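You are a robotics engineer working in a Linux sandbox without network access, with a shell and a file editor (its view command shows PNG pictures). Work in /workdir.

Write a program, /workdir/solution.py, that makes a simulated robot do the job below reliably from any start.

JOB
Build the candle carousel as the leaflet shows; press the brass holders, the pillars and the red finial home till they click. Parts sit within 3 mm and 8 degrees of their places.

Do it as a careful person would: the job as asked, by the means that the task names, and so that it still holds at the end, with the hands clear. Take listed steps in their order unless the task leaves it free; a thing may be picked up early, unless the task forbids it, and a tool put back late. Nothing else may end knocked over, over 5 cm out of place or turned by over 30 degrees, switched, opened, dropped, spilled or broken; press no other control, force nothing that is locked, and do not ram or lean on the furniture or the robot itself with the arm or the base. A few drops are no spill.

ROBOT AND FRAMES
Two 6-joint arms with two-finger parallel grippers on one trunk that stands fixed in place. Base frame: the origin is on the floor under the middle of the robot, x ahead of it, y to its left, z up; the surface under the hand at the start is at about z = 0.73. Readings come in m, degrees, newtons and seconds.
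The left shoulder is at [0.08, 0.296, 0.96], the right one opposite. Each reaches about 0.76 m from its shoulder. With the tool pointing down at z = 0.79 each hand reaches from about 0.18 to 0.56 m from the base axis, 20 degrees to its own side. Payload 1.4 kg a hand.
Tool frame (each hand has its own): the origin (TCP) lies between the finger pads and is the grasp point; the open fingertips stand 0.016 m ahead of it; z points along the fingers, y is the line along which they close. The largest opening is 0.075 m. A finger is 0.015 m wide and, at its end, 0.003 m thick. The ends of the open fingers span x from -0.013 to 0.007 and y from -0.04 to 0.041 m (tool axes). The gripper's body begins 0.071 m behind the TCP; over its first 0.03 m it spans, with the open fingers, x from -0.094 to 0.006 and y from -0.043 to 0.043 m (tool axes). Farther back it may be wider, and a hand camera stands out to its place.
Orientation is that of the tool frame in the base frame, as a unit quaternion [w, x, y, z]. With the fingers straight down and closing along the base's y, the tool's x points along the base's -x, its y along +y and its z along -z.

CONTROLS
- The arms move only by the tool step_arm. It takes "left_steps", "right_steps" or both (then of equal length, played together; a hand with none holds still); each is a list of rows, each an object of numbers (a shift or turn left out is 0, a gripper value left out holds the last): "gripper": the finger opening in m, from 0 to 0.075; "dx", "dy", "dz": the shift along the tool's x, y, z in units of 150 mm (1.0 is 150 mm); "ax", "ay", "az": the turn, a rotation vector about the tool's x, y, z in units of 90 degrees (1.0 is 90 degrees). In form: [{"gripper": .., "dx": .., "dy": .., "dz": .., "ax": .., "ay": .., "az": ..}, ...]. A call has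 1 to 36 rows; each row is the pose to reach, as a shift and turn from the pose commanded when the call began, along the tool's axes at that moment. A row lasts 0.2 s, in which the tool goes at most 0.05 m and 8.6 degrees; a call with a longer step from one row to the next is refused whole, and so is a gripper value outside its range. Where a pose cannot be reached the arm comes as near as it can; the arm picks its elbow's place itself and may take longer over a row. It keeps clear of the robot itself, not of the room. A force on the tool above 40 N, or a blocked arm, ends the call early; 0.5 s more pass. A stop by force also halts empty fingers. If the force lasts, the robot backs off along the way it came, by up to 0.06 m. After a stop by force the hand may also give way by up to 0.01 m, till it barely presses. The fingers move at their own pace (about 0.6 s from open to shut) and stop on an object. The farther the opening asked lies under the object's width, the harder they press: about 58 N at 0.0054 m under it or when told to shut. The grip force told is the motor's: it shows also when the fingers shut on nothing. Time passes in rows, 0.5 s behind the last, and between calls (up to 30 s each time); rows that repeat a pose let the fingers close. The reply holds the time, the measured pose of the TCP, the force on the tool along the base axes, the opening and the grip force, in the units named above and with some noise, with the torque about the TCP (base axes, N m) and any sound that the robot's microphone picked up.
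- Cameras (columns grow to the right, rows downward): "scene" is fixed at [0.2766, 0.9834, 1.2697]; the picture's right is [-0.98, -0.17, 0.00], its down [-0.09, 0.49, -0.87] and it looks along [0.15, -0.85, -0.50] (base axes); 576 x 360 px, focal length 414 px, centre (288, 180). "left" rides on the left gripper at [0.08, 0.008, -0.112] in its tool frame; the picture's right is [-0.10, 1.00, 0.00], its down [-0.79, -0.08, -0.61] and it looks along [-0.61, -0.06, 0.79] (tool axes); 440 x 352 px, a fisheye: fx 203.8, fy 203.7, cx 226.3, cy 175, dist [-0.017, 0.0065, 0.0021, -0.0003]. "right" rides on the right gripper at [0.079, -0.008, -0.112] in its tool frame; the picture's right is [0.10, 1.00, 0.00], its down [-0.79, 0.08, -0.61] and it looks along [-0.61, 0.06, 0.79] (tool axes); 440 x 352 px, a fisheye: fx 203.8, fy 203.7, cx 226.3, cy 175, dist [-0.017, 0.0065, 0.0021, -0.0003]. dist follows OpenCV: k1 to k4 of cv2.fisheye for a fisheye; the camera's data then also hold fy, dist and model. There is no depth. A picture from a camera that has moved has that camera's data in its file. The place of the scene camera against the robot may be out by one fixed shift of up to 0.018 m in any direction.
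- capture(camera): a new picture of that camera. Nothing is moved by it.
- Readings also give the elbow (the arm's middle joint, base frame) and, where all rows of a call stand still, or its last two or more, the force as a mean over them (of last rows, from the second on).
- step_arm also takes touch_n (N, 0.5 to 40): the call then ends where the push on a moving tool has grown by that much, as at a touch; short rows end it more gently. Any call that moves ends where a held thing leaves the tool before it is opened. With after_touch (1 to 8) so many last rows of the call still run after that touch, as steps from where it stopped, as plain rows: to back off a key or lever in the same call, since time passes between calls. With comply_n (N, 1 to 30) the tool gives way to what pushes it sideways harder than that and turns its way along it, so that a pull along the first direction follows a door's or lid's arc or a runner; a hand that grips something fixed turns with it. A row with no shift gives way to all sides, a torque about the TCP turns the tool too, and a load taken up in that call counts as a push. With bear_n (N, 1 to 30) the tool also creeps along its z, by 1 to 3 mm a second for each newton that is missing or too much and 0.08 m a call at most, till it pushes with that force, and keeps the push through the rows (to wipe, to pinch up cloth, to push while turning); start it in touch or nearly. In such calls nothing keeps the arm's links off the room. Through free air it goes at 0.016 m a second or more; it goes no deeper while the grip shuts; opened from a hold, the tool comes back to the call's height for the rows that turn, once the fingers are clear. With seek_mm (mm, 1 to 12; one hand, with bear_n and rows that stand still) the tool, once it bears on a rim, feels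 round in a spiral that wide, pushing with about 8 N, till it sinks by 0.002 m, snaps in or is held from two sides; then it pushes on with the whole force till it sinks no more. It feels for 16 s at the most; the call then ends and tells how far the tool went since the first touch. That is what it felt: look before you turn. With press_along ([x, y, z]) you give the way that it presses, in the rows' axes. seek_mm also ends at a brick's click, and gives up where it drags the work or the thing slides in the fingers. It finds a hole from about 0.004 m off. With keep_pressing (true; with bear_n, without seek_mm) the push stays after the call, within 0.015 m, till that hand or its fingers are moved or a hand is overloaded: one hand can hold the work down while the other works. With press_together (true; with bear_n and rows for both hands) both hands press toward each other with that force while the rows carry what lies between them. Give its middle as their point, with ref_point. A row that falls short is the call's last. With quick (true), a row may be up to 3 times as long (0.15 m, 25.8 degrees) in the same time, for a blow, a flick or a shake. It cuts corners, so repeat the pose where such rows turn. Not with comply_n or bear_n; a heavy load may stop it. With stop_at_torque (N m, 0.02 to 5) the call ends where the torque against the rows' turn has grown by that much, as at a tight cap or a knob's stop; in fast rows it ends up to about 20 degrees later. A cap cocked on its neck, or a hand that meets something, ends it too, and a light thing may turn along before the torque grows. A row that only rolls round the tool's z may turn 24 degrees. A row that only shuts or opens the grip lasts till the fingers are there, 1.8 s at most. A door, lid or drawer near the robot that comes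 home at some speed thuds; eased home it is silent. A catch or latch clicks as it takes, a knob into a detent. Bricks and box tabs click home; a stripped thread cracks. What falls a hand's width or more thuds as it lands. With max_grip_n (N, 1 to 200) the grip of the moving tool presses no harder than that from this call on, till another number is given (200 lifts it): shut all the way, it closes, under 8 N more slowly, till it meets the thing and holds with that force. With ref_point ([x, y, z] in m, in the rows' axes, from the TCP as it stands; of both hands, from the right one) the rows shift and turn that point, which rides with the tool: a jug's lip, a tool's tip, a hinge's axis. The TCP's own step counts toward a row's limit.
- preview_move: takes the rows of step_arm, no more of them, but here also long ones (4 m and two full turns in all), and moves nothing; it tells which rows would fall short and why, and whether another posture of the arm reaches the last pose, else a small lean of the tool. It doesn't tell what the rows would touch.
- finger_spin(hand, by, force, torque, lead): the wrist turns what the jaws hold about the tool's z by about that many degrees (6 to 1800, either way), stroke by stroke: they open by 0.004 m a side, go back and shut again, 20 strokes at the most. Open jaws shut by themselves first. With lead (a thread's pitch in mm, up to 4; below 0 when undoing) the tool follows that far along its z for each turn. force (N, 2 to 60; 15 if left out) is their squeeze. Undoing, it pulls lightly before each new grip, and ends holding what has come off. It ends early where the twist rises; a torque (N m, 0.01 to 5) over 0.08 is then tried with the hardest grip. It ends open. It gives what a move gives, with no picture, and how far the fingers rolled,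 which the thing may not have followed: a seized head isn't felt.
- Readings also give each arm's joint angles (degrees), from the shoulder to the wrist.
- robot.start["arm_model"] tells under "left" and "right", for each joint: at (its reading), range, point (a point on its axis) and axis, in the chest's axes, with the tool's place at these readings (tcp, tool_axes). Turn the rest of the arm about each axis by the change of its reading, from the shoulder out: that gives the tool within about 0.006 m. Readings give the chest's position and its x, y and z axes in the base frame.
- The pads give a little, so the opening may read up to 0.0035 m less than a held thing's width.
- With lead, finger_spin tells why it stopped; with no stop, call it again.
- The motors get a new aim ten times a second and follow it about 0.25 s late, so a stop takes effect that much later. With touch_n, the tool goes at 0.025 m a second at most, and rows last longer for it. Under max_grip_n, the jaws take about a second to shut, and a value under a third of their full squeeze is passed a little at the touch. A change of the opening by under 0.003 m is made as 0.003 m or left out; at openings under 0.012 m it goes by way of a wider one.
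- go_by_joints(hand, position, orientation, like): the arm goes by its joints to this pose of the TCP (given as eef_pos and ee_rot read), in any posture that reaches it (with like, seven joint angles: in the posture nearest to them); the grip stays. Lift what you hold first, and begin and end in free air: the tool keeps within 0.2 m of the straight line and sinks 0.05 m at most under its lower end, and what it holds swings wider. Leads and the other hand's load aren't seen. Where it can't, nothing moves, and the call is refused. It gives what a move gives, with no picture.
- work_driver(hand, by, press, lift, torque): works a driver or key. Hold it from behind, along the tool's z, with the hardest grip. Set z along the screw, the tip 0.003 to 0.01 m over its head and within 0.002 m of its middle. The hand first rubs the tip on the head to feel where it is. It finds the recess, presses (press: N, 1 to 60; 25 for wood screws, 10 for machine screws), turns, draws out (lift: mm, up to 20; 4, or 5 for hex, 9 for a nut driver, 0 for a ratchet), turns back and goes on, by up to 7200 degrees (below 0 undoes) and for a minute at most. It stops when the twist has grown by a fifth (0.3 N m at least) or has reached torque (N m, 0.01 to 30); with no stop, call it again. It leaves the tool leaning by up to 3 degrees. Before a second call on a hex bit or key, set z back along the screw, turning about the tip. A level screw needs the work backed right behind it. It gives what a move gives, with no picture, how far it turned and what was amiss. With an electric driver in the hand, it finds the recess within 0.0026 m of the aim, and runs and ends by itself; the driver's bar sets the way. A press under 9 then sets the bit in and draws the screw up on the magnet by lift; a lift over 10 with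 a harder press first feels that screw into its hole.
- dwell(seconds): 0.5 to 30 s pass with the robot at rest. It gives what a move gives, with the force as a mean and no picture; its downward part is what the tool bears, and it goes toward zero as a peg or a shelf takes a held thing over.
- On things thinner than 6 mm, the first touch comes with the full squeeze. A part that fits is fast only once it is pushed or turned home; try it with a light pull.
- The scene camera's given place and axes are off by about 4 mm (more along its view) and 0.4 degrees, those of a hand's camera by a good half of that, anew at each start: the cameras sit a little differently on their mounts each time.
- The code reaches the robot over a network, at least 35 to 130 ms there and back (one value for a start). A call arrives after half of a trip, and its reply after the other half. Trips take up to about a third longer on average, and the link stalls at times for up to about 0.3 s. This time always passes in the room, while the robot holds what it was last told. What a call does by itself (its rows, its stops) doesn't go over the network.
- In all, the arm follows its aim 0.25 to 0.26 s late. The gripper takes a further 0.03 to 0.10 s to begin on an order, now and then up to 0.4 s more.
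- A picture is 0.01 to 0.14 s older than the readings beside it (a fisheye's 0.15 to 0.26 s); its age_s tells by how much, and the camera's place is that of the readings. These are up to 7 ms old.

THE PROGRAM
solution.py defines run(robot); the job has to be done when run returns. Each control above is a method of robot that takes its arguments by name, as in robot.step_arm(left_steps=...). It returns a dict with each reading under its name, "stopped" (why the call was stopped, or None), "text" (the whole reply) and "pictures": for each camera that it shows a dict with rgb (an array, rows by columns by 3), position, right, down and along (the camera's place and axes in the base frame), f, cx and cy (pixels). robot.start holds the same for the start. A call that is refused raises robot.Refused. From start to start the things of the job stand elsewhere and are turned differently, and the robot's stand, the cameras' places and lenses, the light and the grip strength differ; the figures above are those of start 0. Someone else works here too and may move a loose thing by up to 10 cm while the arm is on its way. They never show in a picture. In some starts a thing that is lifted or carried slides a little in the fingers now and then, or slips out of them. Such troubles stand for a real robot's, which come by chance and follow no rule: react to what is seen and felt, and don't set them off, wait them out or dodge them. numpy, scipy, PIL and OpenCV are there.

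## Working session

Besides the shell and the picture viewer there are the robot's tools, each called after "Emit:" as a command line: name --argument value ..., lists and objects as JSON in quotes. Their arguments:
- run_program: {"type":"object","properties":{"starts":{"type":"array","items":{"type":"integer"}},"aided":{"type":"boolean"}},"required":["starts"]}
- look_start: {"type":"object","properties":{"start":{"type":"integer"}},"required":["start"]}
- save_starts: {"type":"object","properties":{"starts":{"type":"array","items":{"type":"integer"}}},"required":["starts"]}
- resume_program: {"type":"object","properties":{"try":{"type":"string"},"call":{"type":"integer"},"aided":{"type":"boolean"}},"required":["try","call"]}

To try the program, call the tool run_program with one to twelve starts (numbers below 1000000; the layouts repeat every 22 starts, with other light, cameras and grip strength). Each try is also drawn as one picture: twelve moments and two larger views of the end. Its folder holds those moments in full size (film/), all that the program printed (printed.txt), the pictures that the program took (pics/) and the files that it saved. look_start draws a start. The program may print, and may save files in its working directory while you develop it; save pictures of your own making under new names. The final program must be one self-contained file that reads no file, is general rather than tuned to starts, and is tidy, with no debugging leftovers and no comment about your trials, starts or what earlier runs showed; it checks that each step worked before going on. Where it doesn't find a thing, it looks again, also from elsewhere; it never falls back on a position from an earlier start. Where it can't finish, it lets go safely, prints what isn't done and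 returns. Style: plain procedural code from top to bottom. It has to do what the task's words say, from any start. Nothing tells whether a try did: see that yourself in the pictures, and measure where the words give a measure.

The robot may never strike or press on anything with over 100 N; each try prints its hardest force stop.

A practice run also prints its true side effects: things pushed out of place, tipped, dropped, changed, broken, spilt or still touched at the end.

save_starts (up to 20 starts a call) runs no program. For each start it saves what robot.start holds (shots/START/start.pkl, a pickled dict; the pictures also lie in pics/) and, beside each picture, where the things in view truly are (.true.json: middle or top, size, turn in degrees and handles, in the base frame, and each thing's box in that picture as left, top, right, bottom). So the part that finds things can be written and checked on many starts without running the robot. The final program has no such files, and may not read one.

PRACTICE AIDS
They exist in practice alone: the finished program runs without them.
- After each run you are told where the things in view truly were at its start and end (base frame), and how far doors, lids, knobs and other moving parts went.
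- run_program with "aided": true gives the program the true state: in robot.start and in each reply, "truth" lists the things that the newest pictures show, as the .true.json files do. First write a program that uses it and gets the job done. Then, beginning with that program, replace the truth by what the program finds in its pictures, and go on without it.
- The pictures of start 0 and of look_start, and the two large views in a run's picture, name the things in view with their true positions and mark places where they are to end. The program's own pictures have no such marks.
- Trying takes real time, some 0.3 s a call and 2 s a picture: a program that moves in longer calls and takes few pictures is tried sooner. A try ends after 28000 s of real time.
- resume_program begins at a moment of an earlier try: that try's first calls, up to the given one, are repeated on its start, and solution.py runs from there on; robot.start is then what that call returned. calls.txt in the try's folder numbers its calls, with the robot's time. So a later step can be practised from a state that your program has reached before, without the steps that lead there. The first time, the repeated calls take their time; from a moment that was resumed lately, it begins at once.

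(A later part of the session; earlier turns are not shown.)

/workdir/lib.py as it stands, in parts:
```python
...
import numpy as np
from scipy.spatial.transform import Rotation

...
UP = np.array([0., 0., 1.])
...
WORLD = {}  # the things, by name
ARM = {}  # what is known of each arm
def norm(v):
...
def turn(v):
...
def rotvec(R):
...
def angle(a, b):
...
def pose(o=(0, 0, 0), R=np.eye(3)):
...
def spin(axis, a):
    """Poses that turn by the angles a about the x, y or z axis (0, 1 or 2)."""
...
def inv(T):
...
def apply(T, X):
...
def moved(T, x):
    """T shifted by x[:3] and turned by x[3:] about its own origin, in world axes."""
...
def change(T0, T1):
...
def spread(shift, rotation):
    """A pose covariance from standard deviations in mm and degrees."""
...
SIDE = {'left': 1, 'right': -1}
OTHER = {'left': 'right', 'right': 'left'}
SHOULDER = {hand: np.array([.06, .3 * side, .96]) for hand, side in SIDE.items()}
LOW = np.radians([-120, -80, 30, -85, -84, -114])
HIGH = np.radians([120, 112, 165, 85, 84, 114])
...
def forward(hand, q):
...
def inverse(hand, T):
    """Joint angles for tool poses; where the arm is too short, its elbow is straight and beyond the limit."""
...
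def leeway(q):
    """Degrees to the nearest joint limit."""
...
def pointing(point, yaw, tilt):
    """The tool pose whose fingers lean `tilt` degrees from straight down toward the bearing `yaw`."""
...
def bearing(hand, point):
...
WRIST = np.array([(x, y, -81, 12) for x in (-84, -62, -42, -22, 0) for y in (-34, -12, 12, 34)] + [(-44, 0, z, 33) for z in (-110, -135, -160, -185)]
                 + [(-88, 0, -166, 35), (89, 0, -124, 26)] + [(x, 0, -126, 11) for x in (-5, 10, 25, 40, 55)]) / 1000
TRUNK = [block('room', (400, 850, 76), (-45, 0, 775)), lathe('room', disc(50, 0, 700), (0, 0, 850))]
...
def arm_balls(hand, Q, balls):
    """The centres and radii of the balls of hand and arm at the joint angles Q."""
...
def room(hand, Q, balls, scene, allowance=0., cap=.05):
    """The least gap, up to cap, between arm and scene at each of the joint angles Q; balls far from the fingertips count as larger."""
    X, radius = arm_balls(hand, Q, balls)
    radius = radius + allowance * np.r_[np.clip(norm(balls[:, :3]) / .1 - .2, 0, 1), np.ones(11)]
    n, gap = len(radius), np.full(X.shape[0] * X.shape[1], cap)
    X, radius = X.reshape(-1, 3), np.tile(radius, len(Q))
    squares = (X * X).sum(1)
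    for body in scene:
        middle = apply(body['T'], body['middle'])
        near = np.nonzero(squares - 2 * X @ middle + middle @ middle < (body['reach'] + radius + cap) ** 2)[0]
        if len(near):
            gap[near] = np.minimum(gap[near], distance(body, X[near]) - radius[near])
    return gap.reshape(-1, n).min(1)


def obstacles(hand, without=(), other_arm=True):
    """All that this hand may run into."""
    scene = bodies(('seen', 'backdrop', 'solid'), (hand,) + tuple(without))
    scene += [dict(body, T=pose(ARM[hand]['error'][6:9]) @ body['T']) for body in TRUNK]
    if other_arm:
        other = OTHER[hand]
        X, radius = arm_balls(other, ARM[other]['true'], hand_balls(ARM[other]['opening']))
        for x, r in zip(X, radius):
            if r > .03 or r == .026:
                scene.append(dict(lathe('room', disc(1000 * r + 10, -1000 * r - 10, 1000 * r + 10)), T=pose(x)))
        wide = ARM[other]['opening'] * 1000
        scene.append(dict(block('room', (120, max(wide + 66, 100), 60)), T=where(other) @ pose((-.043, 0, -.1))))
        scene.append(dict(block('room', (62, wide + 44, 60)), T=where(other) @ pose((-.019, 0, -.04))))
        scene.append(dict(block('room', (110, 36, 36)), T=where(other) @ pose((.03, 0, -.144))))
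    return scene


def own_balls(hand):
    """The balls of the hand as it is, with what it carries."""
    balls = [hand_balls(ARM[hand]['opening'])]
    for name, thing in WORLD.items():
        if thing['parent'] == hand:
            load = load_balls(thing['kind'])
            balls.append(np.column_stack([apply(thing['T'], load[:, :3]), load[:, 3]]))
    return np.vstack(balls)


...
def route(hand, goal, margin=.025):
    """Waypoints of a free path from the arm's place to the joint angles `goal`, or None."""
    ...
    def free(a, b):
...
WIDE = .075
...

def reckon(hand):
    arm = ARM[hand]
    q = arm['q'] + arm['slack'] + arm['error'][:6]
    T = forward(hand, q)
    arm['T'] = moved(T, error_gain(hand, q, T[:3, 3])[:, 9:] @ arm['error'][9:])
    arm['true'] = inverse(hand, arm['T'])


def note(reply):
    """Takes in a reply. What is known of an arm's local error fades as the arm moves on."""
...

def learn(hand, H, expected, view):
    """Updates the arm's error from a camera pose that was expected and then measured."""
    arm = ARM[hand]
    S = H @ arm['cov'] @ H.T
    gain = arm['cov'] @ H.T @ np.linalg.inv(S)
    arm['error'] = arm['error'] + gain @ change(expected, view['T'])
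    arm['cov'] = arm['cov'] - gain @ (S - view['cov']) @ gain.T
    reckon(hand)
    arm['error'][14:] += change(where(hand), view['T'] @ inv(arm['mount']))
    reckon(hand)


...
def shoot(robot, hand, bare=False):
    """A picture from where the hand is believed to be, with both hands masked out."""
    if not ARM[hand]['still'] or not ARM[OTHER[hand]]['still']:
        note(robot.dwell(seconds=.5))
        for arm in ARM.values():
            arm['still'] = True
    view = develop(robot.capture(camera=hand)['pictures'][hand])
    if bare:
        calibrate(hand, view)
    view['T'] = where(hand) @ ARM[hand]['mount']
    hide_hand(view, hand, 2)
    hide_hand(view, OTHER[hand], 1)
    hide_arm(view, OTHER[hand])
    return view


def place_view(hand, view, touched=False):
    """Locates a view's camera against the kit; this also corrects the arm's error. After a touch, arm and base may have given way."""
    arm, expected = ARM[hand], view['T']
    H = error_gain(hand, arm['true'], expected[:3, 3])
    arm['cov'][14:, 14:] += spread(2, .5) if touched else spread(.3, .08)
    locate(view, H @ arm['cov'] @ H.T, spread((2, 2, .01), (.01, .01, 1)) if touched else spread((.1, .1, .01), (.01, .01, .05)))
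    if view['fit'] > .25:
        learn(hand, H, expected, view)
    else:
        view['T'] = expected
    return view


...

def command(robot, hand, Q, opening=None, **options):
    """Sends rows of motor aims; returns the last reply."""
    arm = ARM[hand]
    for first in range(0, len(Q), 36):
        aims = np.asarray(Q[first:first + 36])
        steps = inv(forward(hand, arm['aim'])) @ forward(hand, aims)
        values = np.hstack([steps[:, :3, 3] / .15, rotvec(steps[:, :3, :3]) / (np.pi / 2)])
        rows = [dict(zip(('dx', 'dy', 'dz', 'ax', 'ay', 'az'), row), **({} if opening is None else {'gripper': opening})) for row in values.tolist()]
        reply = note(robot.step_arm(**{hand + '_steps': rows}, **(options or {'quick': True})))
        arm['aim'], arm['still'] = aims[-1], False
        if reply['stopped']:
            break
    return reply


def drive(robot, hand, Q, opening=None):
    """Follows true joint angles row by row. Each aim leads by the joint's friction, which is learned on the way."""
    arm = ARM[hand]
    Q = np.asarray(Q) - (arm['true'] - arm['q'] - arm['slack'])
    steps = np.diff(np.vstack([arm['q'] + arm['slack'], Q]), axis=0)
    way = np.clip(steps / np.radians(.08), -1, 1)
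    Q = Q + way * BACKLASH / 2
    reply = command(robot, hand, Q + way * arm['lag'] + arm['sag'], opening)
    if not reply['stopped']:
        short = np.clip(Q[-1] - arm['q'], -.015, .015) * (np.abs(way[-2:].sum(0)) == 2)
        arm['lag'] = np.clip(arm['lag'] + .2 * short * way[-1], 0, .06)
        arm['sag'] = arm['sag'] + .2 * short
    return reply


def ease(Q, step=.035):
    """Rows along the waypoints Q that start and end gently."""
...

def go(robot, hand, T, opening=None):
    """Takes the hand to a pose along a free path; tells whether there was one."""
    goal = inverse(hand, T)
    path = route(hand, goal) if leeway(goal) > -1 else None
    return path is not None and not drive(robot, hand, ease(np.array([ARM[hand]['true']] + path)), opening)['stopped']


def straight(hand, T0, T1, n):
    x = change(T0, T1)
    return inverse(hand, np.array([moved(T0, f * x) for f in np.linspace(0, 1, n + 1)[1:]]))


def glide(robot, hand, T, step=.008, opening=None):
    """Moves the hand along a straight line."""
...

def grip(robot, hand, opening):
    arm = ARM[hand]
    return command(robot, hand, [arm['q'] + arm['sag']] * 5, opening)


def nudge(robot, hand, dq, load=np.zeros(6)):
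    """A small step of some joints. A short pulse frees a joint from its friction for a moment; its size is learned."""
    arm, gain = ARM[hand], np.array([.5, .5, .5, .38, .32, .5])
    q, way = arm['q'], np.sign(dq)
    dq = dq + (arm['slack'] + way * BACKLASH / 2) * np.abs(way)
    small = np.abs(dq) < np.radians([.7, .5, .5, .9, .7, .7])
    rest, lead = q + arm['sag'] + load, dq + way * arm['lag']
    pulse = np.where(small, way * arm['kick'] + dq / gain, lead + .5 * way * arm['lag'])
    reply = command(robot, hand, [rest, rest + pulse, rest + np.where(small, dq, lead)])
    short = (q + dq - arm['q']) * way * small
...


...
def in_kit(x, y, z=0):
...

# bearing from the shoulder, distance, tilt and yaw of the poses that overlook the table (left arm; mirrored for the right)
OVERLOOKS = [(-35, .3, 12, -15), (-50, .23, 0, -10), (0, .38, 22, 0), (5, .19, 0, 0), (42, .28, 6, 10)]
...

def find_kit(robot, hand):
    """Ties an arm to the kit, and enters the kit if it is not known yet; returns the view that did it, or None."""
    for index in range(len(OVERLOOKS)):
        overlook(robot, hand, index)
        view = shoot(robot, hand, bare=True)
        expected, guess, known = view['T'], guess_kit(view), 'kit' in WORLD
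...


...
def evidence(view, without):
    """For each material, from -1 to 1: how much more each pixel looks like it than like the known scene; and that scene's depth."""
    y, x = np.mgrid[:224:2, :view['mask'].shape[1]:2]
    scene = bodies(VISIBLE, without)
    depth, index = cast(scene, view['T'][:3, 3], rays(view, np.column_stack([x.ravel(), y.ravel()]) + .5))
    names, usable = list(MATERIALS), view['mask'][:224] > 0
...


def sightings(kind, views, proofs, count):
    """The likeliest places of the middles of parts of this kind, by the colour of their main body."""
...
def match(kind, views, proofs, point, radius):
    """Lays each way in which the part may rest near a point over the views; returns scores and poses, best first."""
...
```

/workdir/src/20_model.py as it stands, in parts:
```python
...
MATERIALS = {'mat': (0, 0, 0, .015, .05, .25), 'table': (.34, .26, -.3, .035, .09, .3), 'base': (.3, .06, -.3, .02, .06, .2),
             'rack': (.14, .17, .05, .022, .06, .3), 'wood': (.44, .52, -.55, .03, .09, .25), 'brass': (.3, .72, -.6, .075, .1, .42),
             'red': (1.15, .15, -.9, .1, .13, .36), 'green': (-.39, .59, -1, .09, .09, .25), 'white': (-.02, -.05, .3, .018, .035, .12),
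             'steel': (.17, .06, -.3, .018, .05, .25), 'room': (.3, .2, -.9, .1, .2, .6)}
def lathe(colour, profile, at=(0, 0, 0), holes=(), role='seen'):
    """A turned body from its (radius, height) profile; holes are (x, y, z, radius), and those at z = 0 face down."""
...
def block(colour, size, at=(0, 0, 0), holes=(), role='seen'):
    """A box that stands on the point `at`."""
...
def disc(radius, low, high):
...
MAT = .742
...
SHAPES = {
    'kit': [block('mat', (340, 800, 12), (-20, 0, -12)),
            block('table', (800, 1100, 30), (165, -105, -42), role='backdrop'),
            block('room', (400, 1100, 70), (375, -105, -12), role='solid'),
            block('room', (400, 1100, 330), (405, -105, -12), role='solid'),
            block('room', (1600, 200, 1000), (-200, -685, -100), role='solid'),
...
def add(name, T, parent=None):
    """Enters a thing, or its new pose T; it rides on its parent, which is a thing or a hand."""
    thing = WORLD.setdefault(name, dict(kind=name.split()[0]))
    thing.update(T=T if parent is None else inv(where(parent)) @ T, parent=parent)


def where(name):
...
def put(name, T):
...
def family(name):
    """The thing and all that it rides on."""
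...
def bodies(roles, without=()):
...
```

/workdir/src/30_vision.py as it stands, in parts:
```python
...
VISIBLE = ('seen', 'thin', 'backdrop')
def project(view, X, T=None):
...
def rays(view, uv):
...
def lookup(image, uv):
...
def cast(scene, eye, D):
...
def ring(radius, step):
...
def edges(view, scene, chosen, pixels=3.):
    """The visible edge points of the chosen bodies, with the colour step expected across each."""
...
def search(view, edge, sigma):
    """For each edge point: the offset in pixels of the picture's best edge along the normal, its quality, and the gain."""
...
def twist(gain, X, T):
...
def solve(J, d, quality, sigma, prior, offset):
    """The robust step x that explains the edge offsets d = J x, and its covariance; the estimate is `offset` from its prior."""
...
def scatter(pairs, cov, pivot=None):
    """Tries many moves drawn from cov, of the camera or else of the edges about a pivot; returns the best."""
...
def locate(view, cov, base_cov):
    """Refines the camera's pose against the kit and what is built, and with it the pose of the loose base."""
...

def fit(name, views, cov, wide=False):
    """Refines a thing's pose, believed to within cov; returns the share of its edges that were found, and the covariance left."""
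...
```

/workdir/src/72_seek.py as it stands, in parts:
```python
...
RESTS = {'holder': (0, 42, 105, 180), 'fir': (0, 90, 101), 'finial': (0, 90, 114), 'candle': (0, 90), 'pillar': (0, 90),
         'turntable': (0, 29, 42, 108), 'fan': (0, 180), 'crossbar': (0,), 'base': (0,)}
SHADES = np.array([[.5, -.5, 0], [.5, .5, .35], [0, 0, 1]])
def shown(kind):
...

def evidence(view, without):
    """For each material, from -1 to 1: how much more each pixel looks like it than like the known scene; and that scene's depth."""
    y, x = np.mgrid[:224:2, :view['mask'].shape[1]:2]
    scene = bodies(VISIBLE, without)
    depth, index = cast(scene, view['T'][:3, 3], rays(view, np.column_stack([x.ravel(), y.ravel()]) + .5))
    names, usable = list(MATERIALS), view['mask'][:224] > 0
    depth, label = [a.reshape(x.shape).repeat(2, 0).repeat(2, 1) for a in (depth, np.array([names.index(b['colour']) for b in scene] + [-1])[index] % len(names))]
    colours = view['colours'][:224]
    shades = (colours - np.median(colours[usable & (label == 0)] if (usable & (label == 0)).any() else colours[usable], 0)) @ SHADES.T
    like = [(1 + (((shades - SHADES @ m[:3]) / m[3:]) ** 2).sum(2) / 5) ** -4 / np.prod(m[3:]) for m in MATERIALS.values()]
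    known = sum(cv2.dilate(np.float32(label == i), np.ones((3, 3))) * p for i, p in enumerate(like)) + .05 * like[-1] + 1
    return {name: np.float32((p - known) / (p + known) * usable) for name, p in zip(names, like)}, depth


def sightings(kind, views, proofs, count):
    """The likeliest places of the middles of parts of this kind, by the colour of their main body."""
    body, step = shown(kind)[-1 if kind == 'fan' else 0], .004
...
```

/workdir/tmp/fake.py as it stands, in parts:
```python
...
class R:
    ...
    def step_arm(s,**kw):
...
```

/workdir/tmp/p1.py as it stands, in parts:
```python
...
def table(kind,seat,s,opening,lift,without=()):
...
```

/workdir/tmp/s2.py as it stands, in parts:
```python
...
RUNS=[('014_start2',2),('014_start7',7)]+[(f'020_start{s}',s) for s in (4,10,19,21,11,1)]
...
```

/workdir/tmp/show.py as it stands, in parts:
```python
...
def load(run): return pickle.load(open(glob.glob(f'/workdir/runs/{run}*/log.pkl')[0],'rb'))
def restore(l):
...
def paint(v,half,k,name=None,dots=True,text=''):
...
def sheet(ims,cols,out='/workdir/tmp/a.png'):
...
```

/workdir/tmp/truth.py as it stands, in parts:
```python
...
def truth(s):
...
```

```bash
cd /workdir && python - <<'E'
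p='src/20_model.py'; s=open(p).read()
s=s.replace("block('room', (400, 1100, 70), (375, -105, -12), role='solid')","block('white', (400, 1100, 70), (375, -105, -12), role='solid')").replace("block('room', (400, 1100, 330), (405","block('white', (400, 1100, 330), (405")
s=s.replace('''    thing = WORLD.setdefault(name, dict(kind=name.split()[0]))
''','''    thing = WORLD.setdefault(name, dict(kind=name.split()[0], views=[], seated=False, troubles=0))
''')
open(p,'w').write(s)

p='src/30_vision.py'; s=open(p).read()
a=s.index("def fit(name")
s=s[:a]+'''def fit(free, views, wide=False):
    """Refines the poses of things together; `free` tells the covariance of each, and may also name the hand of a fresh view.
    Returns the share of the first thing's edges that were found."""
    cameras = {view['hand']: view for view in views if view['hand'] in free}
    start = {key: cameras[key]['T'] if key in cameras else WORLD[key]['T'] for key in free}
    prior, first = np.linalg.inv(block_diag(*free.values())), next(iter(free))
    for sigma in (None, 2.5, 1.5, 1, 1)[0 if wide else 1:]:
        scene, now = bodies(VISIBLE), {key: cameras[key]['T'] if key in cameras else where(key) for key in free}
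        chosen = [i for i, b in enumerate(scene) if b['names'][0] in (free if sigma else [first])]
        pairs = [(view, edges(view, scene, chosen, 2)) for view in views]
        if sigma is None:
            put(first, moved(now[first], scatter(pairs, free[first], now[first])))
            continue
        rows = []
        for view, edge in pairs:
            d, quality, gain = search(view, edge, sigma)
            rides = [np.array([key in b['names'] for b in scene])[edge['body']] - 1. * (key == view['hand']) for key in free]
            own = np.array([b['names'][0] == first for b in scene])[edge['body']] & (edge['kind'] != 1)
            rows.append((d, quality * np.where(edge['kind'] == 1, .3, 1), own, np.hstack([twist(gain, edge['X'], now[key]) * r[:, None] for key, r in zip(free, rides)])))
        d, quality, own, J = [np.concatenate(a) for a in zip(*rows)]
        offset = [change(start[key] if key in cameras else now[key] @ inv(WORLD[key]['T']) @ start[key], now[key]) for key in free]
        x, _ = solve(J, d, quality, sigma, prior, np.concatenate(offset))
        for key, step in sorted(zip(free, x.reshape(-1, 6)), key=lambda item: -len(family(item[0]))):
            if key in cameras:
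                cameras[key]['T'] = moved(now[key], step)
                follow(key, cameras[key])
            else:
                put(key, moved(now[key], step))
    return np.sum((quality * (np.abs(d - J @ x) < 1))[own]) / (own.sum() + 3)


'''
open(p,'w').write(s)

p='src/10_math.py'; s=open(p).read()
s=s.replace("from scipy.spatial","from scipy.linalg import block_diag\nfrom scipy.spatial")
open(p,'w').write(s)

p='src/40_space.py'; s=open(p).read()
a=s.index("def obstacles"); b=s.index("def own_balls")
s=s[:a]+'''def arm_bodies(hand, q, opening):
    """An arm at the joint angles q, as an obstacle for the other."""
    T, wide = forward(hand, q), opening * 1000
    X, radius = arm_balls(hand, q, WRIST)
    found = [dict(lathe('room', disc(1000 * r + 10, -1000 * r - 10, 1000 * r + 10)), T=pose(x)) for x, r in zip(X, radius) if r > .02]
    boxes = [((120, max(wide + 66, 100), 60), (-.043, 0, -.1)), ((62, wide + 44, 60), (-.019, 0, -.04)), ((110, 36, 36), (.03, 0, -.144))]
    return found + [dict(block('room', size), T=T @ pose(at)) for size, at in boxes]


def obstacles(hand, without=(), other_arm=True):
    """All that this hand may run into."""
    scene = bodies(('seen', 'backdrop', 'solid'), (hand,) + tuple(without))
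    scene += [dict(body, T=pose(ARM[hand]['error'][6:9]) @ body['T']) for body in TRUNK]
    other = ARM[OTHER[hand]]
    return scene + (arm_bodies(OTHER[hand], other['true'], other['opening']) if other_arm else [])


'''+s[b:]
s=s.replace('''    X, radius = X.reshape(-1, 3), np.tile(radius, len(Q))
    squares = (X * X).sum(1)
    for body in scene:
        middle = apply(body['T'], body['middle'])
''','''    X, radius = X.reshape(-1, 3), np.tile(radius, len(Q))
    squares, lowest = (X * X).sum(1), X[:, 2] - radius - cap
    for body in scene:
        middle = apply(body['T'], body['middle'])
        top = middle[2] + (np.abs(body['T'][2, :3]) @ body['size'] / 2 if 'size' in body else body['reach'])
''').replace("(body['reach'] + radius + cap) ** 2)[0]","(body['reach'] + radius + cap) ** 2) & (lowest < top))[0]").replace("near = np.nonzero(squares - 2","near = np.nonzero((squares - 2")
open(p,'w').write(s)

p='src/50_arm.py'; s=open(p).read()
s=s.replace('''    reckon(hand)
    arm['error'][14:] += change(where(hand), view['T'] @ inv(arm['mount']))
    reckon(hand)
''','''    reckon(hand)
    follow(hand, view)
''').replace('''def learn(hand, H''','''def follow(hand, view):
    """Sets the hand to where its fresh view was taken from."""
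    ARM[hand]['error'][14:] += change(where(hand), view['T'] @ inv(ARM[hand]['mount']))
    reckon(hand)


def learn(hand, H''')
s=s.replace("    view['T'] = where(hand) @ ARM[hand]['mount']\n","    view['T'], view['hand'] = where(hand) @ ARM[hand]['mount'], hand\n")
s=s.replace('''    locate(view, H @ arm['cov'] @ H.T, spread((2, 2, .01), (.01, .01, 1)) if touched else spread((.1, .1, .01), (.01, .01, .05)))
    if view['fit'] > .25:
        learn(hand, H, expected, view)
    else:
        view['T'] = expected
''','''    base = where('base')
    locate(view, H @ arm['cov'] @ H.T, spread((2, 2, .01), (.01, .01, 1)) if touched else spread((.1, .1, .01), (.01, .01, .05)))
    if view['fit'] > .25:
        learn(hand, H, expected, view)
    else:
        view['T'], view['cov'] = expected, H @ arm['cov'] @ H.T
        put('base', base)
''')
a=s.index("def command("); b=s.index("def drive(")
s=s[:a]+'''def rows(hand, Q, opening=None):
    steps = inv(forward(hand, ARM[hand]['aim'])) @ forward(hand, Q)
    values = np.hstack([steps[:, :3, 3] / .15, rotvec(steps[:, :3, :3]) / (np.pi / 2)])
    grip = {} if opening is None else {'gripper': float(opening)}
    return {hand + '_steps': [dict(zip(('dx', 'dy', 'dz', 'ax', 'ay', 'az'), row), **grip) for row in values.tolist()]}


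def allowed(robot, hand, Q):
    """Whether the robot would let the arm follow these true joint angles."""
    Q = Q[np.unique(np.linspace(0, len(Q) - 1, 30).round().astype(int))] - (ARM[hand]['true'] - ARM[hand]['q'])
    try:
        return leeway(Q[-1]) > 0 and 'fall short' not in robot.preview_move(**rows(hand, np.clip(Q, LOW, HIGH)))['text']
    except robot.Refused:
        return False


def resume(robot, hand):
    """After a stop the arm's aim is not known; this sets it to where the arm is."""
    arm = ARM[hand]
    arm['aim'], arm['still'] = np.clip(arm['q'] + arm['sag'], LOW, HIGH), False
    T = forward(hand, arm['aim'])
    try:
        note(robot.go_by_joints(hand=hand, position=(T[:3, 3] - arm['error'][6:9]).tolist(),
                                orientation=np.roll(Rotation.from_matrix(T[:3, :3]).as_quat(), 1).tolist()))
    except robot.Refused as refusal:
        say('resume refused', refusal)  #D
        arm['aim'] = arm['q']


def command(robot, hand, Q, opening=None, **options):
    """Sends rows of motor aims; returns the last reply."""
    arm, Q = ARM[hand], np.clip(Q, LOW, HIGH)
    for first in range(0, len(Q), 36):
        reply = note(robot.step_arm(**rows(hand, Q[first:first + 36], opening), quick=True, **options))
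        arm['aim'], arm['still'] = Q[first:first + 36][-1], False
        heard(hand, reply)  #D
        if reply['stopped']:
            resume(robot, hand)
            break
    return reply


'''+s[b:]
a=s.index("def go("); b=s.index("def straight(")
s=s[:a]+'''def go(robot, hand, T, opening=None):
    """Takes the hand to a pose along a free path; tells whether there was one."""
    goal = inverse(hand, T)
    for margin in (.03, .05, .015) if leeway(goal) > -1 else ():
        path = route(hand, goal, margin)
        Q = path and ease(np.array([ARM[hand]['true']] + path))
        if path and allowed(robot, hand, Q):
            return not drive(robot, hand, Q, opening)['stopped']
    say('no way for', hand, T[:3, 3], 'leeway %.0f' % leeway(goal), 'gaps', room(hand, np.array([ARM[hand]['true'], goal]), own_balls(hand), obstacles(hand)) * 1000)  #D
    return False


'''+s[b:]
s=s.replace('''def grip(robot, hand, opening):
    arm = ARM[hand]
    return command(robot, hand, [arm['q'] + arm['sag']] * 5, opening)
''','''def grip(robot, hand, opening):
    arm = ARM[hand]
    return command(robot, hand, [arm['q'] + arm['sag']] * 5, opening)
''').replace("def nudge(robot, hand, dq, load=np.zeros(6)):","def nudge(robot, hand, dq):").replace("q + arm['sag'] + load, dq","q + arm['sag'], dq")
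open(p,'w').write(s)

p='src/70_find.py'; s=open(p).read()
a=s.index("# bearing from the shoulder"); b=s.index("def find_kit")
s=s[:a]+'''# bearing from the shoulder, distance, tilt and yaw of poses that overlook the table (left arm; mirrored for the right)
OVERLOOKS = [(-35, .3, 12, -15), (0, .38, 22, 0), (-50, .23, 0, -10), (5, .19, 0, 0), (42, .28, 6, 10)]


def overlook(robot, hand, toward, reach, tilt, yaw):
    point = SHOULDER[hand] + reach * turn(UP * np.radians(SIDE[hand] * toward))[:, 0] + UP * (.05 if tilt > 10 else .025)
    return go(robot, hand, pointing(point, SIDE[hand] * yaw, tilt), WIDE)


def park(robot, hand):
    if norm(where(hand)[:3, 3] - SHOULDER[hand] - [.2, .035 * SIDE[hand], .025]) > .03:
        overlook(robot, hand, 10, .2, 0, 10)


def look_down(robot, hand, point, swing=0):
    """A view from high above on a point of the table."""
    toward, distance = SIDE[hand] * bearing(hand, point), norm(point[:2] - SHOULDER[hand][:2])
    reach = np.clip(distance - .08, .2, .38)
    overlook(robot, hand, toward, reach, np.clip(np.degrees(np.arctan2(distance - reach + .08, .34)) - 15, -10, 35), toward / 2 + swing)
    return look(robot, hand, bare=ARM[hand]['opening'] > WIDE - .002)


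'''+s[b:]
s=s.replace('''    for index in range(len(OVERLOOKS)):
        overlook(robot, hand, index)
''','''    for place in OVERLOOKS:
        overlook(robot, hand, *place)
''')
open(p,'w').write(s)

p='src/72_seek.py'; s=open(p).read()
s=s.replace("scene = bodies(VISIBLE, without)\n    depth","scene = bodies(VISIBLE + ('solid',), without)\n    depth")
s+='''def cover(name, views, proofs):
    """How well the colours within the thing's outline agree with it: the sum over its pixels in plain sight, and their number."""
    parts, total, area = [b for b in bodies(VISIBLE) if b['names'][0] == name], 0, 0
    for view, (proof, depth) in zip(views, proofs):
        size = int(1.2 * view['f'][0] * max(norm(apply(b['T'], b['middle']) - middle(name)) + b['reach'] for b in parts) / norm(middle(name) - view['T'][:3, 3]))
        offsets = np.arange(-size, size + 1, 1 + size // 40)
        uv = (project(view, middle(name)).round() + np.dstack(np.meshgrid(offsets, offsets)).reshape(-1, 2)).astype(int)
        uv = uv[(uv >= 0).all(1) & (uv < depth.shape[::-1]).all(1)]
        t, index = cast(parts, view['T'][:3, 3], rays(view, uv))
        seen = (t < depth[uv[:, 1], uv[:, 0]]) & (view['mask'][uv[:, 1], uv[:, 0]] > 0)
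        total += sum(proof[b['colour']][uv[:, 1], uv[:, 0]][seen & (index == i)].sum() for i, b in enumerate(parts)) * (1 + size // 40) ** 2
        area += seen.sum() * (1 + size // 40) ** 2
    return total, area


def face_holes(name, views, period):
    """Turns a thing about its axis to where its holes are darkest and the firs on it greenest."""
    T, holes, scores = where(name), SHAPES[WORLD[name]['kind']][0]['holes'], []
    firs = [other for other in WORLD if WORLD[other]['parent'] == name and WORLD[other]['kind'] == 'fir']
    turns = np.radians(np.arange(-period / 2, period / 2, 2))
    for a in turns:
        put(name, T @ spin(2, a))
        X, score = apply(where(name), holes[:, :3]), 0
        for view in views:
            around = project(view, X[:, None] + np.vstack([np.zeros(3), 1.9 * holes[0, 3] * ring(1, 1)[0] @ T[:3, :3].T]))
            light = lookup(view['colours'], around)[..., 2]
            score += np.sum(np.clip(np.sort(light[:, 1:], 1)[:, 1] - light[:, 0], 0, .5) * lookup(view['mask'], around[:, 0]))
            for fir in firs:
                uv = project(view, apply(where(fir), UP * np.array([[.02], [.034], [.046]])))
                score += np.mean(np.clip(lookup(view['colours'], uv) @ [-1, 1, 0], 0, 1) * lookup(view['mask'], uv))
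        scores.append(score)
    put(name, T @ spin(2, turns[np.argmax(np.convolve(scores, [1, 2, 1], 'same'))]))


def examine(name, views, guesses):
    """Measures a loose part from each of some guesses at its pose and keeps the best; returns how well its colours agree."""
    proofs, results = [evidence(view, (name,)) for view in views], []
    for T in guesses:
        put(name, T)
        upright = abs(T[2, 2]) > .99
        doubt = spread((3, 3, 1), (1.5, 1.5, 4) if upright else (3, 3, 7))
        share = fit({name: doubt}, views, wide=upright)
        if WORLD[name]['kind'] == 'turntable':
            face_holes(name, views, 120)
            share = fit({name: doubt}, views)
        results.append((share - .1 * (T[2, 2] < -.9),) + cover(name, views, proofs) + (where(name),))
    scale = np.median([area for _, _, area, _ in results]) + 30
    share, total, area, T = max(results, key=lambda result: result[0] + result[1] / scale)
    say('   examine', name, ' '.join('t%.0f:%.2f+%.2f' % (angle(r[3][:3, 2], UP), r[0], r[1] / scale) for r in results))  #D
    put(name, T)
    WORLD[name]['views'] = views
    return total / (area + 30)


def distinct(matches, count):
    """The best few of the matches that differ clearly in the direction of their axis."""
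    kept = []
    for score, T in matches:
        if len(kept) < count and score > matches[0][0] - .2 and all(angle(T[:3, 2], other[:3, 2]) > 35 for other in kept):
            kept.append(T)
    return kept


def nearest(views, point, count):
    views = [view for view in views if lookup(view['mask'], project(view, point[None]))[0]]
    return sorted(views, key=lambda view: norm(view['T'][:3, 3] - point))[:count]


def spot(names, views):
    """Enters those of the missing parts that the views show."""
    proofs = [evidence(view, ()) for view in views]
    for kind in dict.fromkeys(name.split()[0] for name in names):
        missing = [name for name in names if name.split()[0] == kind]
        found = [match(kind, views, proofs, point, .015 if SHAPES[kind][0]['reach'] < .03 and kind != 'fan' else .035)
                 for point in sightings(kind, views, proofs, len(missing) + 2)]
        for matches in sorted([m for m in found if m and m[0][0] > .2], key=lambda m: -m[0][0]):
            T = matches[0][1]
            point = apply(T, SHAPES[kind][0]['middle'])
            if missing and all(norm(middle(other) - point) > .02 for other in WORLD if WORLD[other]['kind'] == kind) and nearest(views, point, 1):
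                add(missing[0], T)
                if examine(missing[0], nearest(views, point, 3), distinct(matches, 3)) > .2:
                    missing.pop(0)
                else:
                    del WORLD[missing[0]]


def still_there(name, view):
    """Checks and refines a loose part's pose with a close view."""
    kind, point, proof = WORLD[name]['kind'], middle(name), evidence(view, (name,))
    if WORLD[name]['parent'] == 'kit' or kind in ('fan', 'turntable', 'crossbar'):
        old = WORLD[name]['views'][:2]
        if examine(name, [view], [where(name)]) < .2:
            return False
        return not old or norm(middle(name) - point) > .008 or examine(name, [view] + old, [where(name)]) > .2
    matches = match(kind, [view], [proof], point, .018)
    if not matches or matches[0][0] < .3:
        return False
    views = [view] + WORLD[name]['views'][:2] * int(norm(apply(matches[0][1], SHAPES[kind][0]['middle']) - point) < .011)
    return examine(name, views, [where(name)] * (len(views) > 1) + distinct(matches, 4)) > .25


PARTS = [f'{kind} {i}' for kind, count in (('holder', 4), ('pillar', 2), ('fir', 3), ('candle', 4)) for i in range(count)] + ['turntable', 'crossbar', 'fan', 'finial']
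SURVEY = [('left', -120, 120), ('left', -90, 340), ('right', -120, -110), ('right', -60, -370)]


def survey(robot, views=(), near=None):
    """Looks over the table until every part is known; if given, first around the point `near`. Tells whether all are."""
    views = list(views)
    for attempt in range(3):
        places = [(hand, in_kit(x + 40 * attempt, y + 50 * (0, 1, -1)[attempt])[:3, 3]) for hand, x, y in SURVEY]
        if near is not None and not attempt:
            hand = min(SIDE, key=lambda h: norm(near - SHOULDER[h]))
            places = [(hand, near + [0, y, 0]) for y in (-.06, .06)]
        for hand, point in places:
            park(robot, OTHER[hand])
            views.append(look_down(robot, hand, point, 25 * (0, 1, -1)[attempt]))
        spot([name for name in PARTS if name not in WORLD], views)
        if all(name in WORLD for name in PARTS):
            return True
    return False


'''
open(p,'w').write(s)
E
cat > build.py <<'E'
import glob,sys,re
src=''.join(open(f).read() for f in sorted(glob.glob('/workdir/src/*.py')))
dbg=open('/workdir/exp/debug.py').read()
open('/workdir/lib.py','w').write(src+dbg)
if sys.argv[1:]==['final']:
    out=''.join(l for l in src.splitlines(True) if not l.rstrip().endswith('#D')).replace(' as refusal:',':')
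else: out=src+dbg+''.join(open(f).read() for f in sys.argv[1:])
open('/workdir/solution.py','w').write(out.rstrip()+'\n')
E
cat > exp/debug.py <<'E'
import pickle,time,os
np.set_printoptions(precision=2,suppress=True,linewidth=200)
D=np.degrees; rad=np.radians
LOG=[]; NOW=dict(t=0,tag='',file=None,quiet=False)
def mm(x): return np.r_[x[:3]*1000,D(x[3:])]
def say(*a):
    if NOW['file']: print('%4.0f/%d'%(NOW['t'],len(LOG)),*a,file=NOW['file'],flush=True)
    elif not NOW['quiet']: print(*a)
def heard(hand,r):
    NOW['t']=r['time']; x=[l for l in r['text'].split('\n') if l.strip() and not l.startswith(('left_','right_','chest','time'))]
    if x or r['stopped']: say('   !!',hand,r['stopped'],x,'F',ARM[hand]['force'])
def keep(view,tag=''):
    slim={n:{k:v for k,v in t.items() if k!='views'}|{'views':[]} for n,t in WORLD.items()}
    LOG.append(dict(tag=tag,view={k:(v.astype(np.uint8) if k=='image' else v) for k,v in view.items() if k!='colours'},world=pickle.loads(pickle.dumps(slim)),arm=pickle.loads(pickle.dumps(ARM))))
    return view
def rekeep(n):
    for l in LOG[-n:]:
        l['world']=pickle.loads(pickle.dumps({n:{k:v for k,v in t.items() if k!='views'}|{'views':[]} for n,t in WORLD.items()}))
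        l['view']['T']=where(l['view']['hand'])@ARM[l['view']['hand']]['mount']
def dump(): pickle.dump(LOG,open('log.pkl','wb'))
_look=look
def look(robot,hand,bare=False,touched=False):
    T0=where(hand); b0=where('base'); v=keep(_look(robot,hand,bare,touched),hand); x=mm(change(T0,where(hand))); b=mm(change(b0,where('base')))[[0,1,5]]
    if v['fit']<.4 or norm(x[:3])>4 or norm(b)>1: say('   look',hand,'fit %.2f'%v['fit'],'innov',x.round(1),'base',b.round(1))
    return v
def rel(name): 
    T=inv(where('kit'))@where(name); return '%s t%.0f h%.0f'%((T[:3,3]*1000).round(),angle(T[:3,2],UP),D(np.arctan2(T[1,2],T[0,2])))
E
cat > tmp/d2.py <<'E'
import sys,time; sys.path.insert(0,'/workdir/tmp')
from show import *
import lib
from truth import truth
from s2 import RUNS
KIND={'brass candle holder':'holder','wooden fir':'fir','white turntable':'turntable','fan wheel':'fan'}
MID={'holder':.0145,'fir':.03,'turntable':.093,'fan':.0155,'finial':.015}
NOW['quiet']=True
for run,s in [RUNS[int(a)] for a in sys.argv[1:]]:
    L=pickle.load(open(f'/workdir/runs/{run}/log.pkl','rb')); T=truth(s); b=np.array([t for t in T if t['name']=='carousel base'][0]['centre'])*[1,1,0]+[0,0,MAT]
    views=[dict(restore(l),hand=l['tag']) for l in L]; t0=time.time(); spot([n for n in PARTS if n not in WORLD],views); out=[]
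    for n in PARTS:
        if n not in WORLD: out.append(n+' MISSING'); continue
        kind=WORLD[n]['kind']
        if kind not in MID: continue
        tr=[(np.array(t['centre'])-b,t['tilt'],t['yaw']) for t in T if KIND.get(t['name'])==kind]; P=where(n)
        c=apply(inv(where('kit')),apply(P,[0,0,MID[kind]])); tilt=angle(P[:3,2],UP); near=min(tr,key=lambda t:norm(t[0]-c)) if tr else None
        out.append(n[:3]+' t%.0f'%tilt+('/%d e%.0f'%(near[1],norm(near[0]-c)*1000)+(' h%.0f/%.0f'%(D(np.arctan2(P[1,2],P[0,2])),near[2]) if near[1] else '') if near and norm(near[0]-c)<.03 else ''))
    print(s,'%.0fs'%(time.time()-t0),' | '.join(out))
E
python build.py && (python tmp/d2.py 0 1 2 3 & python tmp/d2.py 4 5 6 7; wait)
```

```text
19 8s hol t42 | hol t104/104 e1 h178/-99 | hol t106/107 e2 h171/-101 | hol t106/42 e3 h-67/167 | fir t1/0 e1 | fir t1/0 e1 | fir t1/0 e0 | tur t1/0 e2 | fan t1 | fin t90
21 9s hol t103/104 e2 h110/3 | hol t105 | hol t43/42 e1 h-3/-52 | hol t42/42 e1 h-2/67 | fir t0/0 e1 | fir t1/0 e1 | fir t1/0 e1 | turntable MISSING | fan MISSING | finial MISSING
11 10s hol t0/0 e1 | hol t0/0 e2 | hol t41 | hol t43/42 e2 h115/1 | fir t0/0 e0 | fir t0/0 e1 | fir t0/0 e0 | tur t1/0 e2 | fan t180 | fin t116
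1 9s hol t0/0 e2 | hol t0/0 e3 | hol t0/0 e1 | hol t0 | fir t1/0 e1 | fir t1/0 e1 | fir t102/101 e0 h0/-76 | turntable MISSING | fan t1 | fin t113
2 11s hol t43 | hol t42/0 e1 | hol t0/0 e3 | hol t103/105 e2 h177/-142 | fir t1/0 e0 | fir t1/0 e0 | fir t1/0 e1 | tur t1/0 e1 | fan MISSING | fin t91
7 10s hol t43/0 e2 | hol t0/0 e3 | hol t103/106 e1 h-179/-88 | hol t105 | fir t1/0 e1 | fir t0/0 e1 | fir t1/0 e0 | tur t29/29 e1 h-56/-156 | fan MISSING | fin t91
4 10s hol t106/107 e3 h75/158 | hol t0/0 e1 | hol t41 | hol t41/42 e2 h-153/-143 | fir t100/101 e1 h90/177 | fir t0/0 e0 | fir t0/0 e1 | tur t29/29 e1 h-88/79 | fan t0 | fin t90
10 9s hol t42 | hol t0/0 e2 | hol t41/42 e2 h-15/110 | hol t43/42 e1 h3/-86 | fir t1/0 e1 | fir t1/0 e0 | fir t102/101 e1 h0/53 | tur t1/0 e5 | fan t180 | fin t89
```

```bash
cd /workdir && cat > tmp/d3.py <<'E'
import sys,time; sys.path.insert(0,'/workdir/tmp')
from show import *
from s2 import RUNS
ims=[]
for a in sys.argv[1:]:
    i,kind=a.split(':'); run,s=RUNS[int(i)]
    L=pickle.load(open(f'/workdir/runs/{run}/log.pkl','rb'))
    views=[dict(restore(l),hand=l['tag']) for l in L]; proofs=[evidence(v,()) for v in views]; best=[]
    for p in sightings(kind,views,proofs,3):
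        m=match(kind,views,proofs,p,.035); print(s,kind,(apply(inv(where('kit')),p)*1000).round(),['%.2f t%.0f'%(x,angle(T[:3,2],UP)) for x,T in m[:3]])
        if m: best.append((m[0][0],p,m))
    sc,p,m=max(best,key=lambda b:b[0]); add(kind,m[0][1]); vs=nearest(views,p,3); print(examine(kind,vs,distinct(m,3)),rel(kind))
    for v in vs:
        ims.append(paint(v,55,2.5,kind)); e=evidence(v,(kind,))[0][shown(kind)[-1 if kind=='fan' else 0]['colour']]
        w=dict(v,image=np.pad(np.dstack([e*127+128]*3),((0,128),(0,0),(0,0)))); ims.append(paint(w,55,2.5,kind,False))
sheet(ims,6)
E
sed -i "s/'fan': (0, 180)/'fan': (0,)/" src/72_seek.py; python build.py; python tmp/d3.py 0:fan 5:fan 5:turntable 7:turntable
```

```text
2 fan [ 186. -236.   30.] ['0.46 t0', '0.46 t0', '0.46 t0']
2 fan [ 186. -436.   30.] ['0.35 t0', '0.34 t0', '0.34 t0']
2 fan [186. 328.  30.] ['0.54 t0', '0.53 t0', '0.52 t0']
   examine fan t0:0.09+-0.26
-0.2626623878426676 [190. 363. -12.] t0 h57
21 fan [ 186. -352.   30.] ['0.41 t0', '0.41 t0', '0.40 t0']
21 fan [186. 308.  30.] ['0.49 t0', '0.48 t0', '0.48 t0']
21 fan [ 186. -504.   30.] ['-0.05 t0', '-0.06 t0', '-0.06 t0']
   examine fan t0:0.05+-0.10
-0.10224925515180576 [188. 343. -12.] t0 h104
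21 turntable [ 66. 224.  13.] ['0.19 t0', '0.19 t29', '0.16 t29']
21 turntable [ 98. 276.   0.] ['0.11 t29', '0.09 t29', '0.08 t29']
21 turntable [ 10. 200.  30.] ['0.09 t0', '0.07 t29', '0.07 t29']
   examine turntable t2:0.10+0.07 t40:0.12+0.04 t43:0.16+0.03
0.021625699178558725 [ 58. 212.  12.] t43 h157
1 turntable [ 98. 268.  13.] ['0.12 t29', '0.12 t29', '0.12 t29']
1 turntable [130. 320.   0.] ['0.02 t108', '0.01 t29', '0.01 t29']
1 turntable [ 46. 236.  30.] ['0.04 t29', '0.04 t29', '0.04 t42']
   examine turntable t27:0.13+0.02 t27:0.11+0.06 t30:0.15+0.10
0.10137513909206922 [ 77. 244.   0.] t30 h89
```

View /workdir/tmp/a.png

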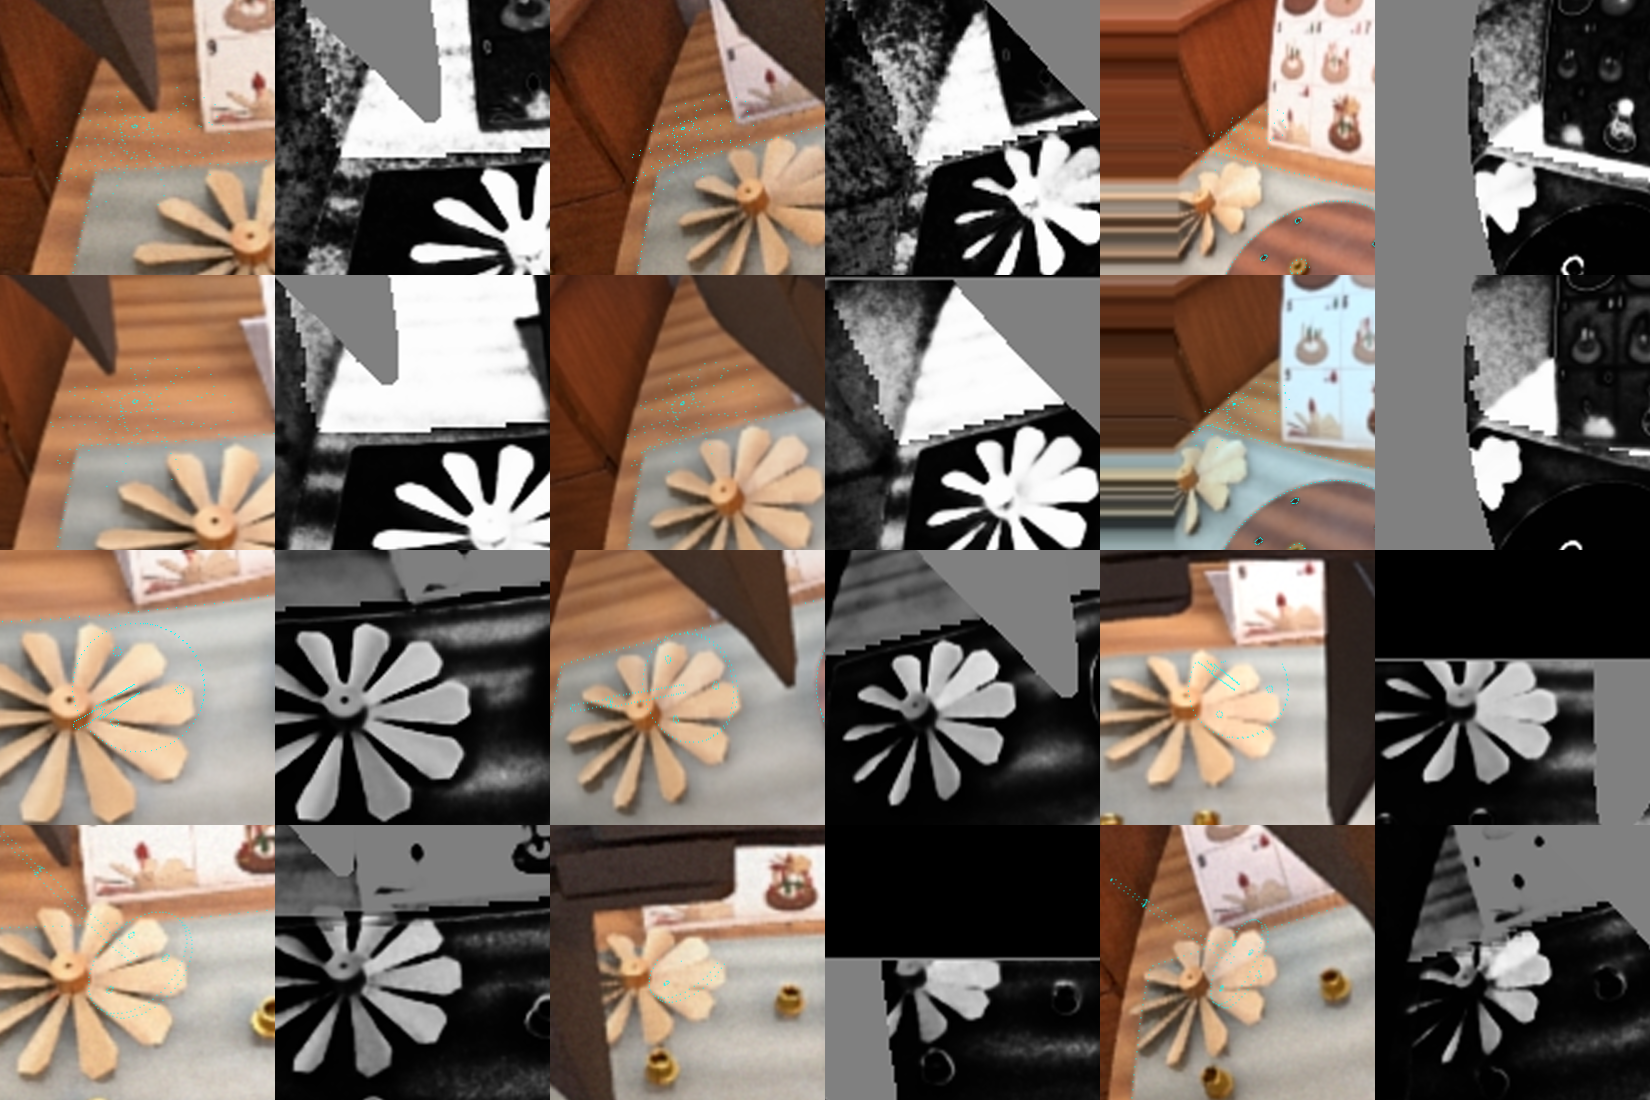

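```bash
cd /workdir && python - <<'E'
p='src/20_model.py'; s=open(p).read()
s=s.replace("block('white', (400, 1100, 70)","block('room', (400, 1100, 70)").replace("block('white', (400, 1100, 330)","block('room', (400, 1100, 330)")
s=s.replace("'white': (-.02, -.05, .3, .018, .035, .12)","'white': (0, -.03, .2, .018, .035, .25)")
open(p,'w').write(s)
p='src/72_seek.py'; s=open(p).read()
a=s.index("def evidence"); b=s.index("def sightings")
s=s[:a]+'''def evidence(view, without):
    """For each material, from -1 to 1: how much more each pixel looks like it than like the known scene; and that scene's depth."""
    y, x = np.mgrid[:224:2, :view['mask'].shape[1]:2]
    scene, names = bodies(VISIBLE, without) + [b for b in bodies(('solid',)) if b['colour'] == 'room'], list(MATERIALS)
    depth, index = cast(scene, view['T'][:3, 3], rays(view, np.column_stack([x.ravel(), y.ravel()]) + .5))
    label = np.array([-1 if b['role'] == 'solid' else names.index(b['colour']) for b in scene] + [names.index('room')])[index]
    depth, label = [a.reshape(x.shape).repeat(2, 0).repeat(2, 1) for a in (depth, label)]
    colours, usable = view['colours'][:224], (view['mask'][:224] > 0) & (label >= 0)
    mat = usable & (label == 0)
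    shades = (colours - np.median(colours[mat] if mat.any() else colours.reshape(-1, 3), 0)) @ SHADES.T
    like = [(1 + (((shades - SHADES @ m[:3]) / m[3:]) ** 2).sum(2) / 5) ** -4 / np.prod(m[3:]) for m in MATERIALS.values()]
    known = sum((cv2.dilate(np.float32(label == i), np.ones((3, 3))) + .05) * p for i, p in enumerate(like)) + 1
    return {name: np.float32((.95 * p - known + .1 * p) / (.95 * p + known) * usable) for name, p in zip(names, like)}, depth


'''.replace("(.95 * p - known + .1 * p) / (.95 * p + known)","(1.05 * p - known) / (.95 * p + known)")+s[b:]
open(p,'w').write(s)
E
python build.py; python tmp/d3.py 5:turntable 7:turntable;  (python tmp/d2.py 0 1 2 3 & python tmp/d2.py 4 5 6 7; wait)
```

```text
21 turntable [-110. -108.    0.] ['-0.07 t108', '-0.09 t108', '-0.11 t108']
21 turntable [-170.   28.    0.] ['-0.10 t108', '-0.10 t108', '-0.14 t108']
21 turntable [186.  32.  30.] ['0.00 t42', '0.00 t42', '0.00 t42']
   examine turntable t44:0.13+0.00 t43:0.14+0.00 t105:0.06+0.00
0.0 [175.  52.   1.] t43 h-41
1 turntable [-170.   -8.    0.] ['-0.08 t108', '-0.09 t108', '-0.10 t42']
1 turntable [-170.   56.    0.] ['-0.08 t108', '-0.10 t108', '-0.11 t108']
1 turntable [186.  -4.  30.] ['0.00 t42', '0.00 t42', '0.00 t42']
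   examine turntable t40:0.16+0.00 t44:0.18+0.00 t109:0.14+0.00
0.0 [168.  10.   0.] t44 h-22
19 8s hol t42 | hol t104/104 e1 h178/-99 | hol t104/107 e1 h167/-101 | hol t104/42 e2 h-179/167 | fir t1/0 e1 | fir t1/0 e1 | fir t1/0 e0 | tur t1/0 e2 | fan t0/0 e1 | fin t90
21 8s hol t103/104 e2 h110/3 | hol t105 | hol t42/42 e1 h8/-52 | hol t41/42 e2 h8/67 | fir t0/0 e1 | fir t1/0 e1 | fir t1/0 e1 | turntable MISSING | fan t0/0 e1 | finial MISSING
11 9s hol t0/0 e1 | hol t0/0 e1 | hol t41 | hol t43/42 e2 h115/1 | fir t0/0 e0 | fir t0/0 e1 | fir t0/0 e0 | tur t1/0 e2 | fan t0/0 e1 | fin t116
1 9s hol t0/0 e2 | hol t0/0 e1 | hol t0/0 e3 | hol t0 | fir t1/0 e1 | fir t1/0 e1 | fir t102/101 e0 h0/-76 | turntable MISSING | fan t0/0 e2 | fin t113
2 9s hol t43 | hol t0/0 e2 | hol t0/0 e1 | hol t103/105 e2 h177/-142 | fir t1/0 e0 | fir t1/0 e0 | fir t1/0 e1 | tur t1/0 e1 | fan t0/0 e1 | fin t91
7 9s hol t43/0 e2 | hol t0/0 e3 | hol t105 | hol t104/106 e1 h-178/-88 | fir t1/0 e1 | fir t0/0 e1 | fir t1/0 e0 | tur t29/29 e1 h-56/-156 | fan MISSING | fin t91
4 9s hol t106/107 e3 h75/158 | hol t0/0 e1 | hol t41 | hol t41/42 e2 h-153/-143 | fir t100/101 e1 h90/177 | fir t0/0 e0 | fir t0/0 e1 | tur t29/29 e1 h-88/79 | fan t0/0 e1 | fin t90
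10 8s hol t42 | hol t0/0 e4 | hol t41/42 e2 h-15/110 | hol t43/42 e1 h3/-86 | fir t1/0 e1 | fir t1/0 e0 | fir 2 MISSING | tur t1/0 e4 | fan t1/0 e26 | fin t89
```

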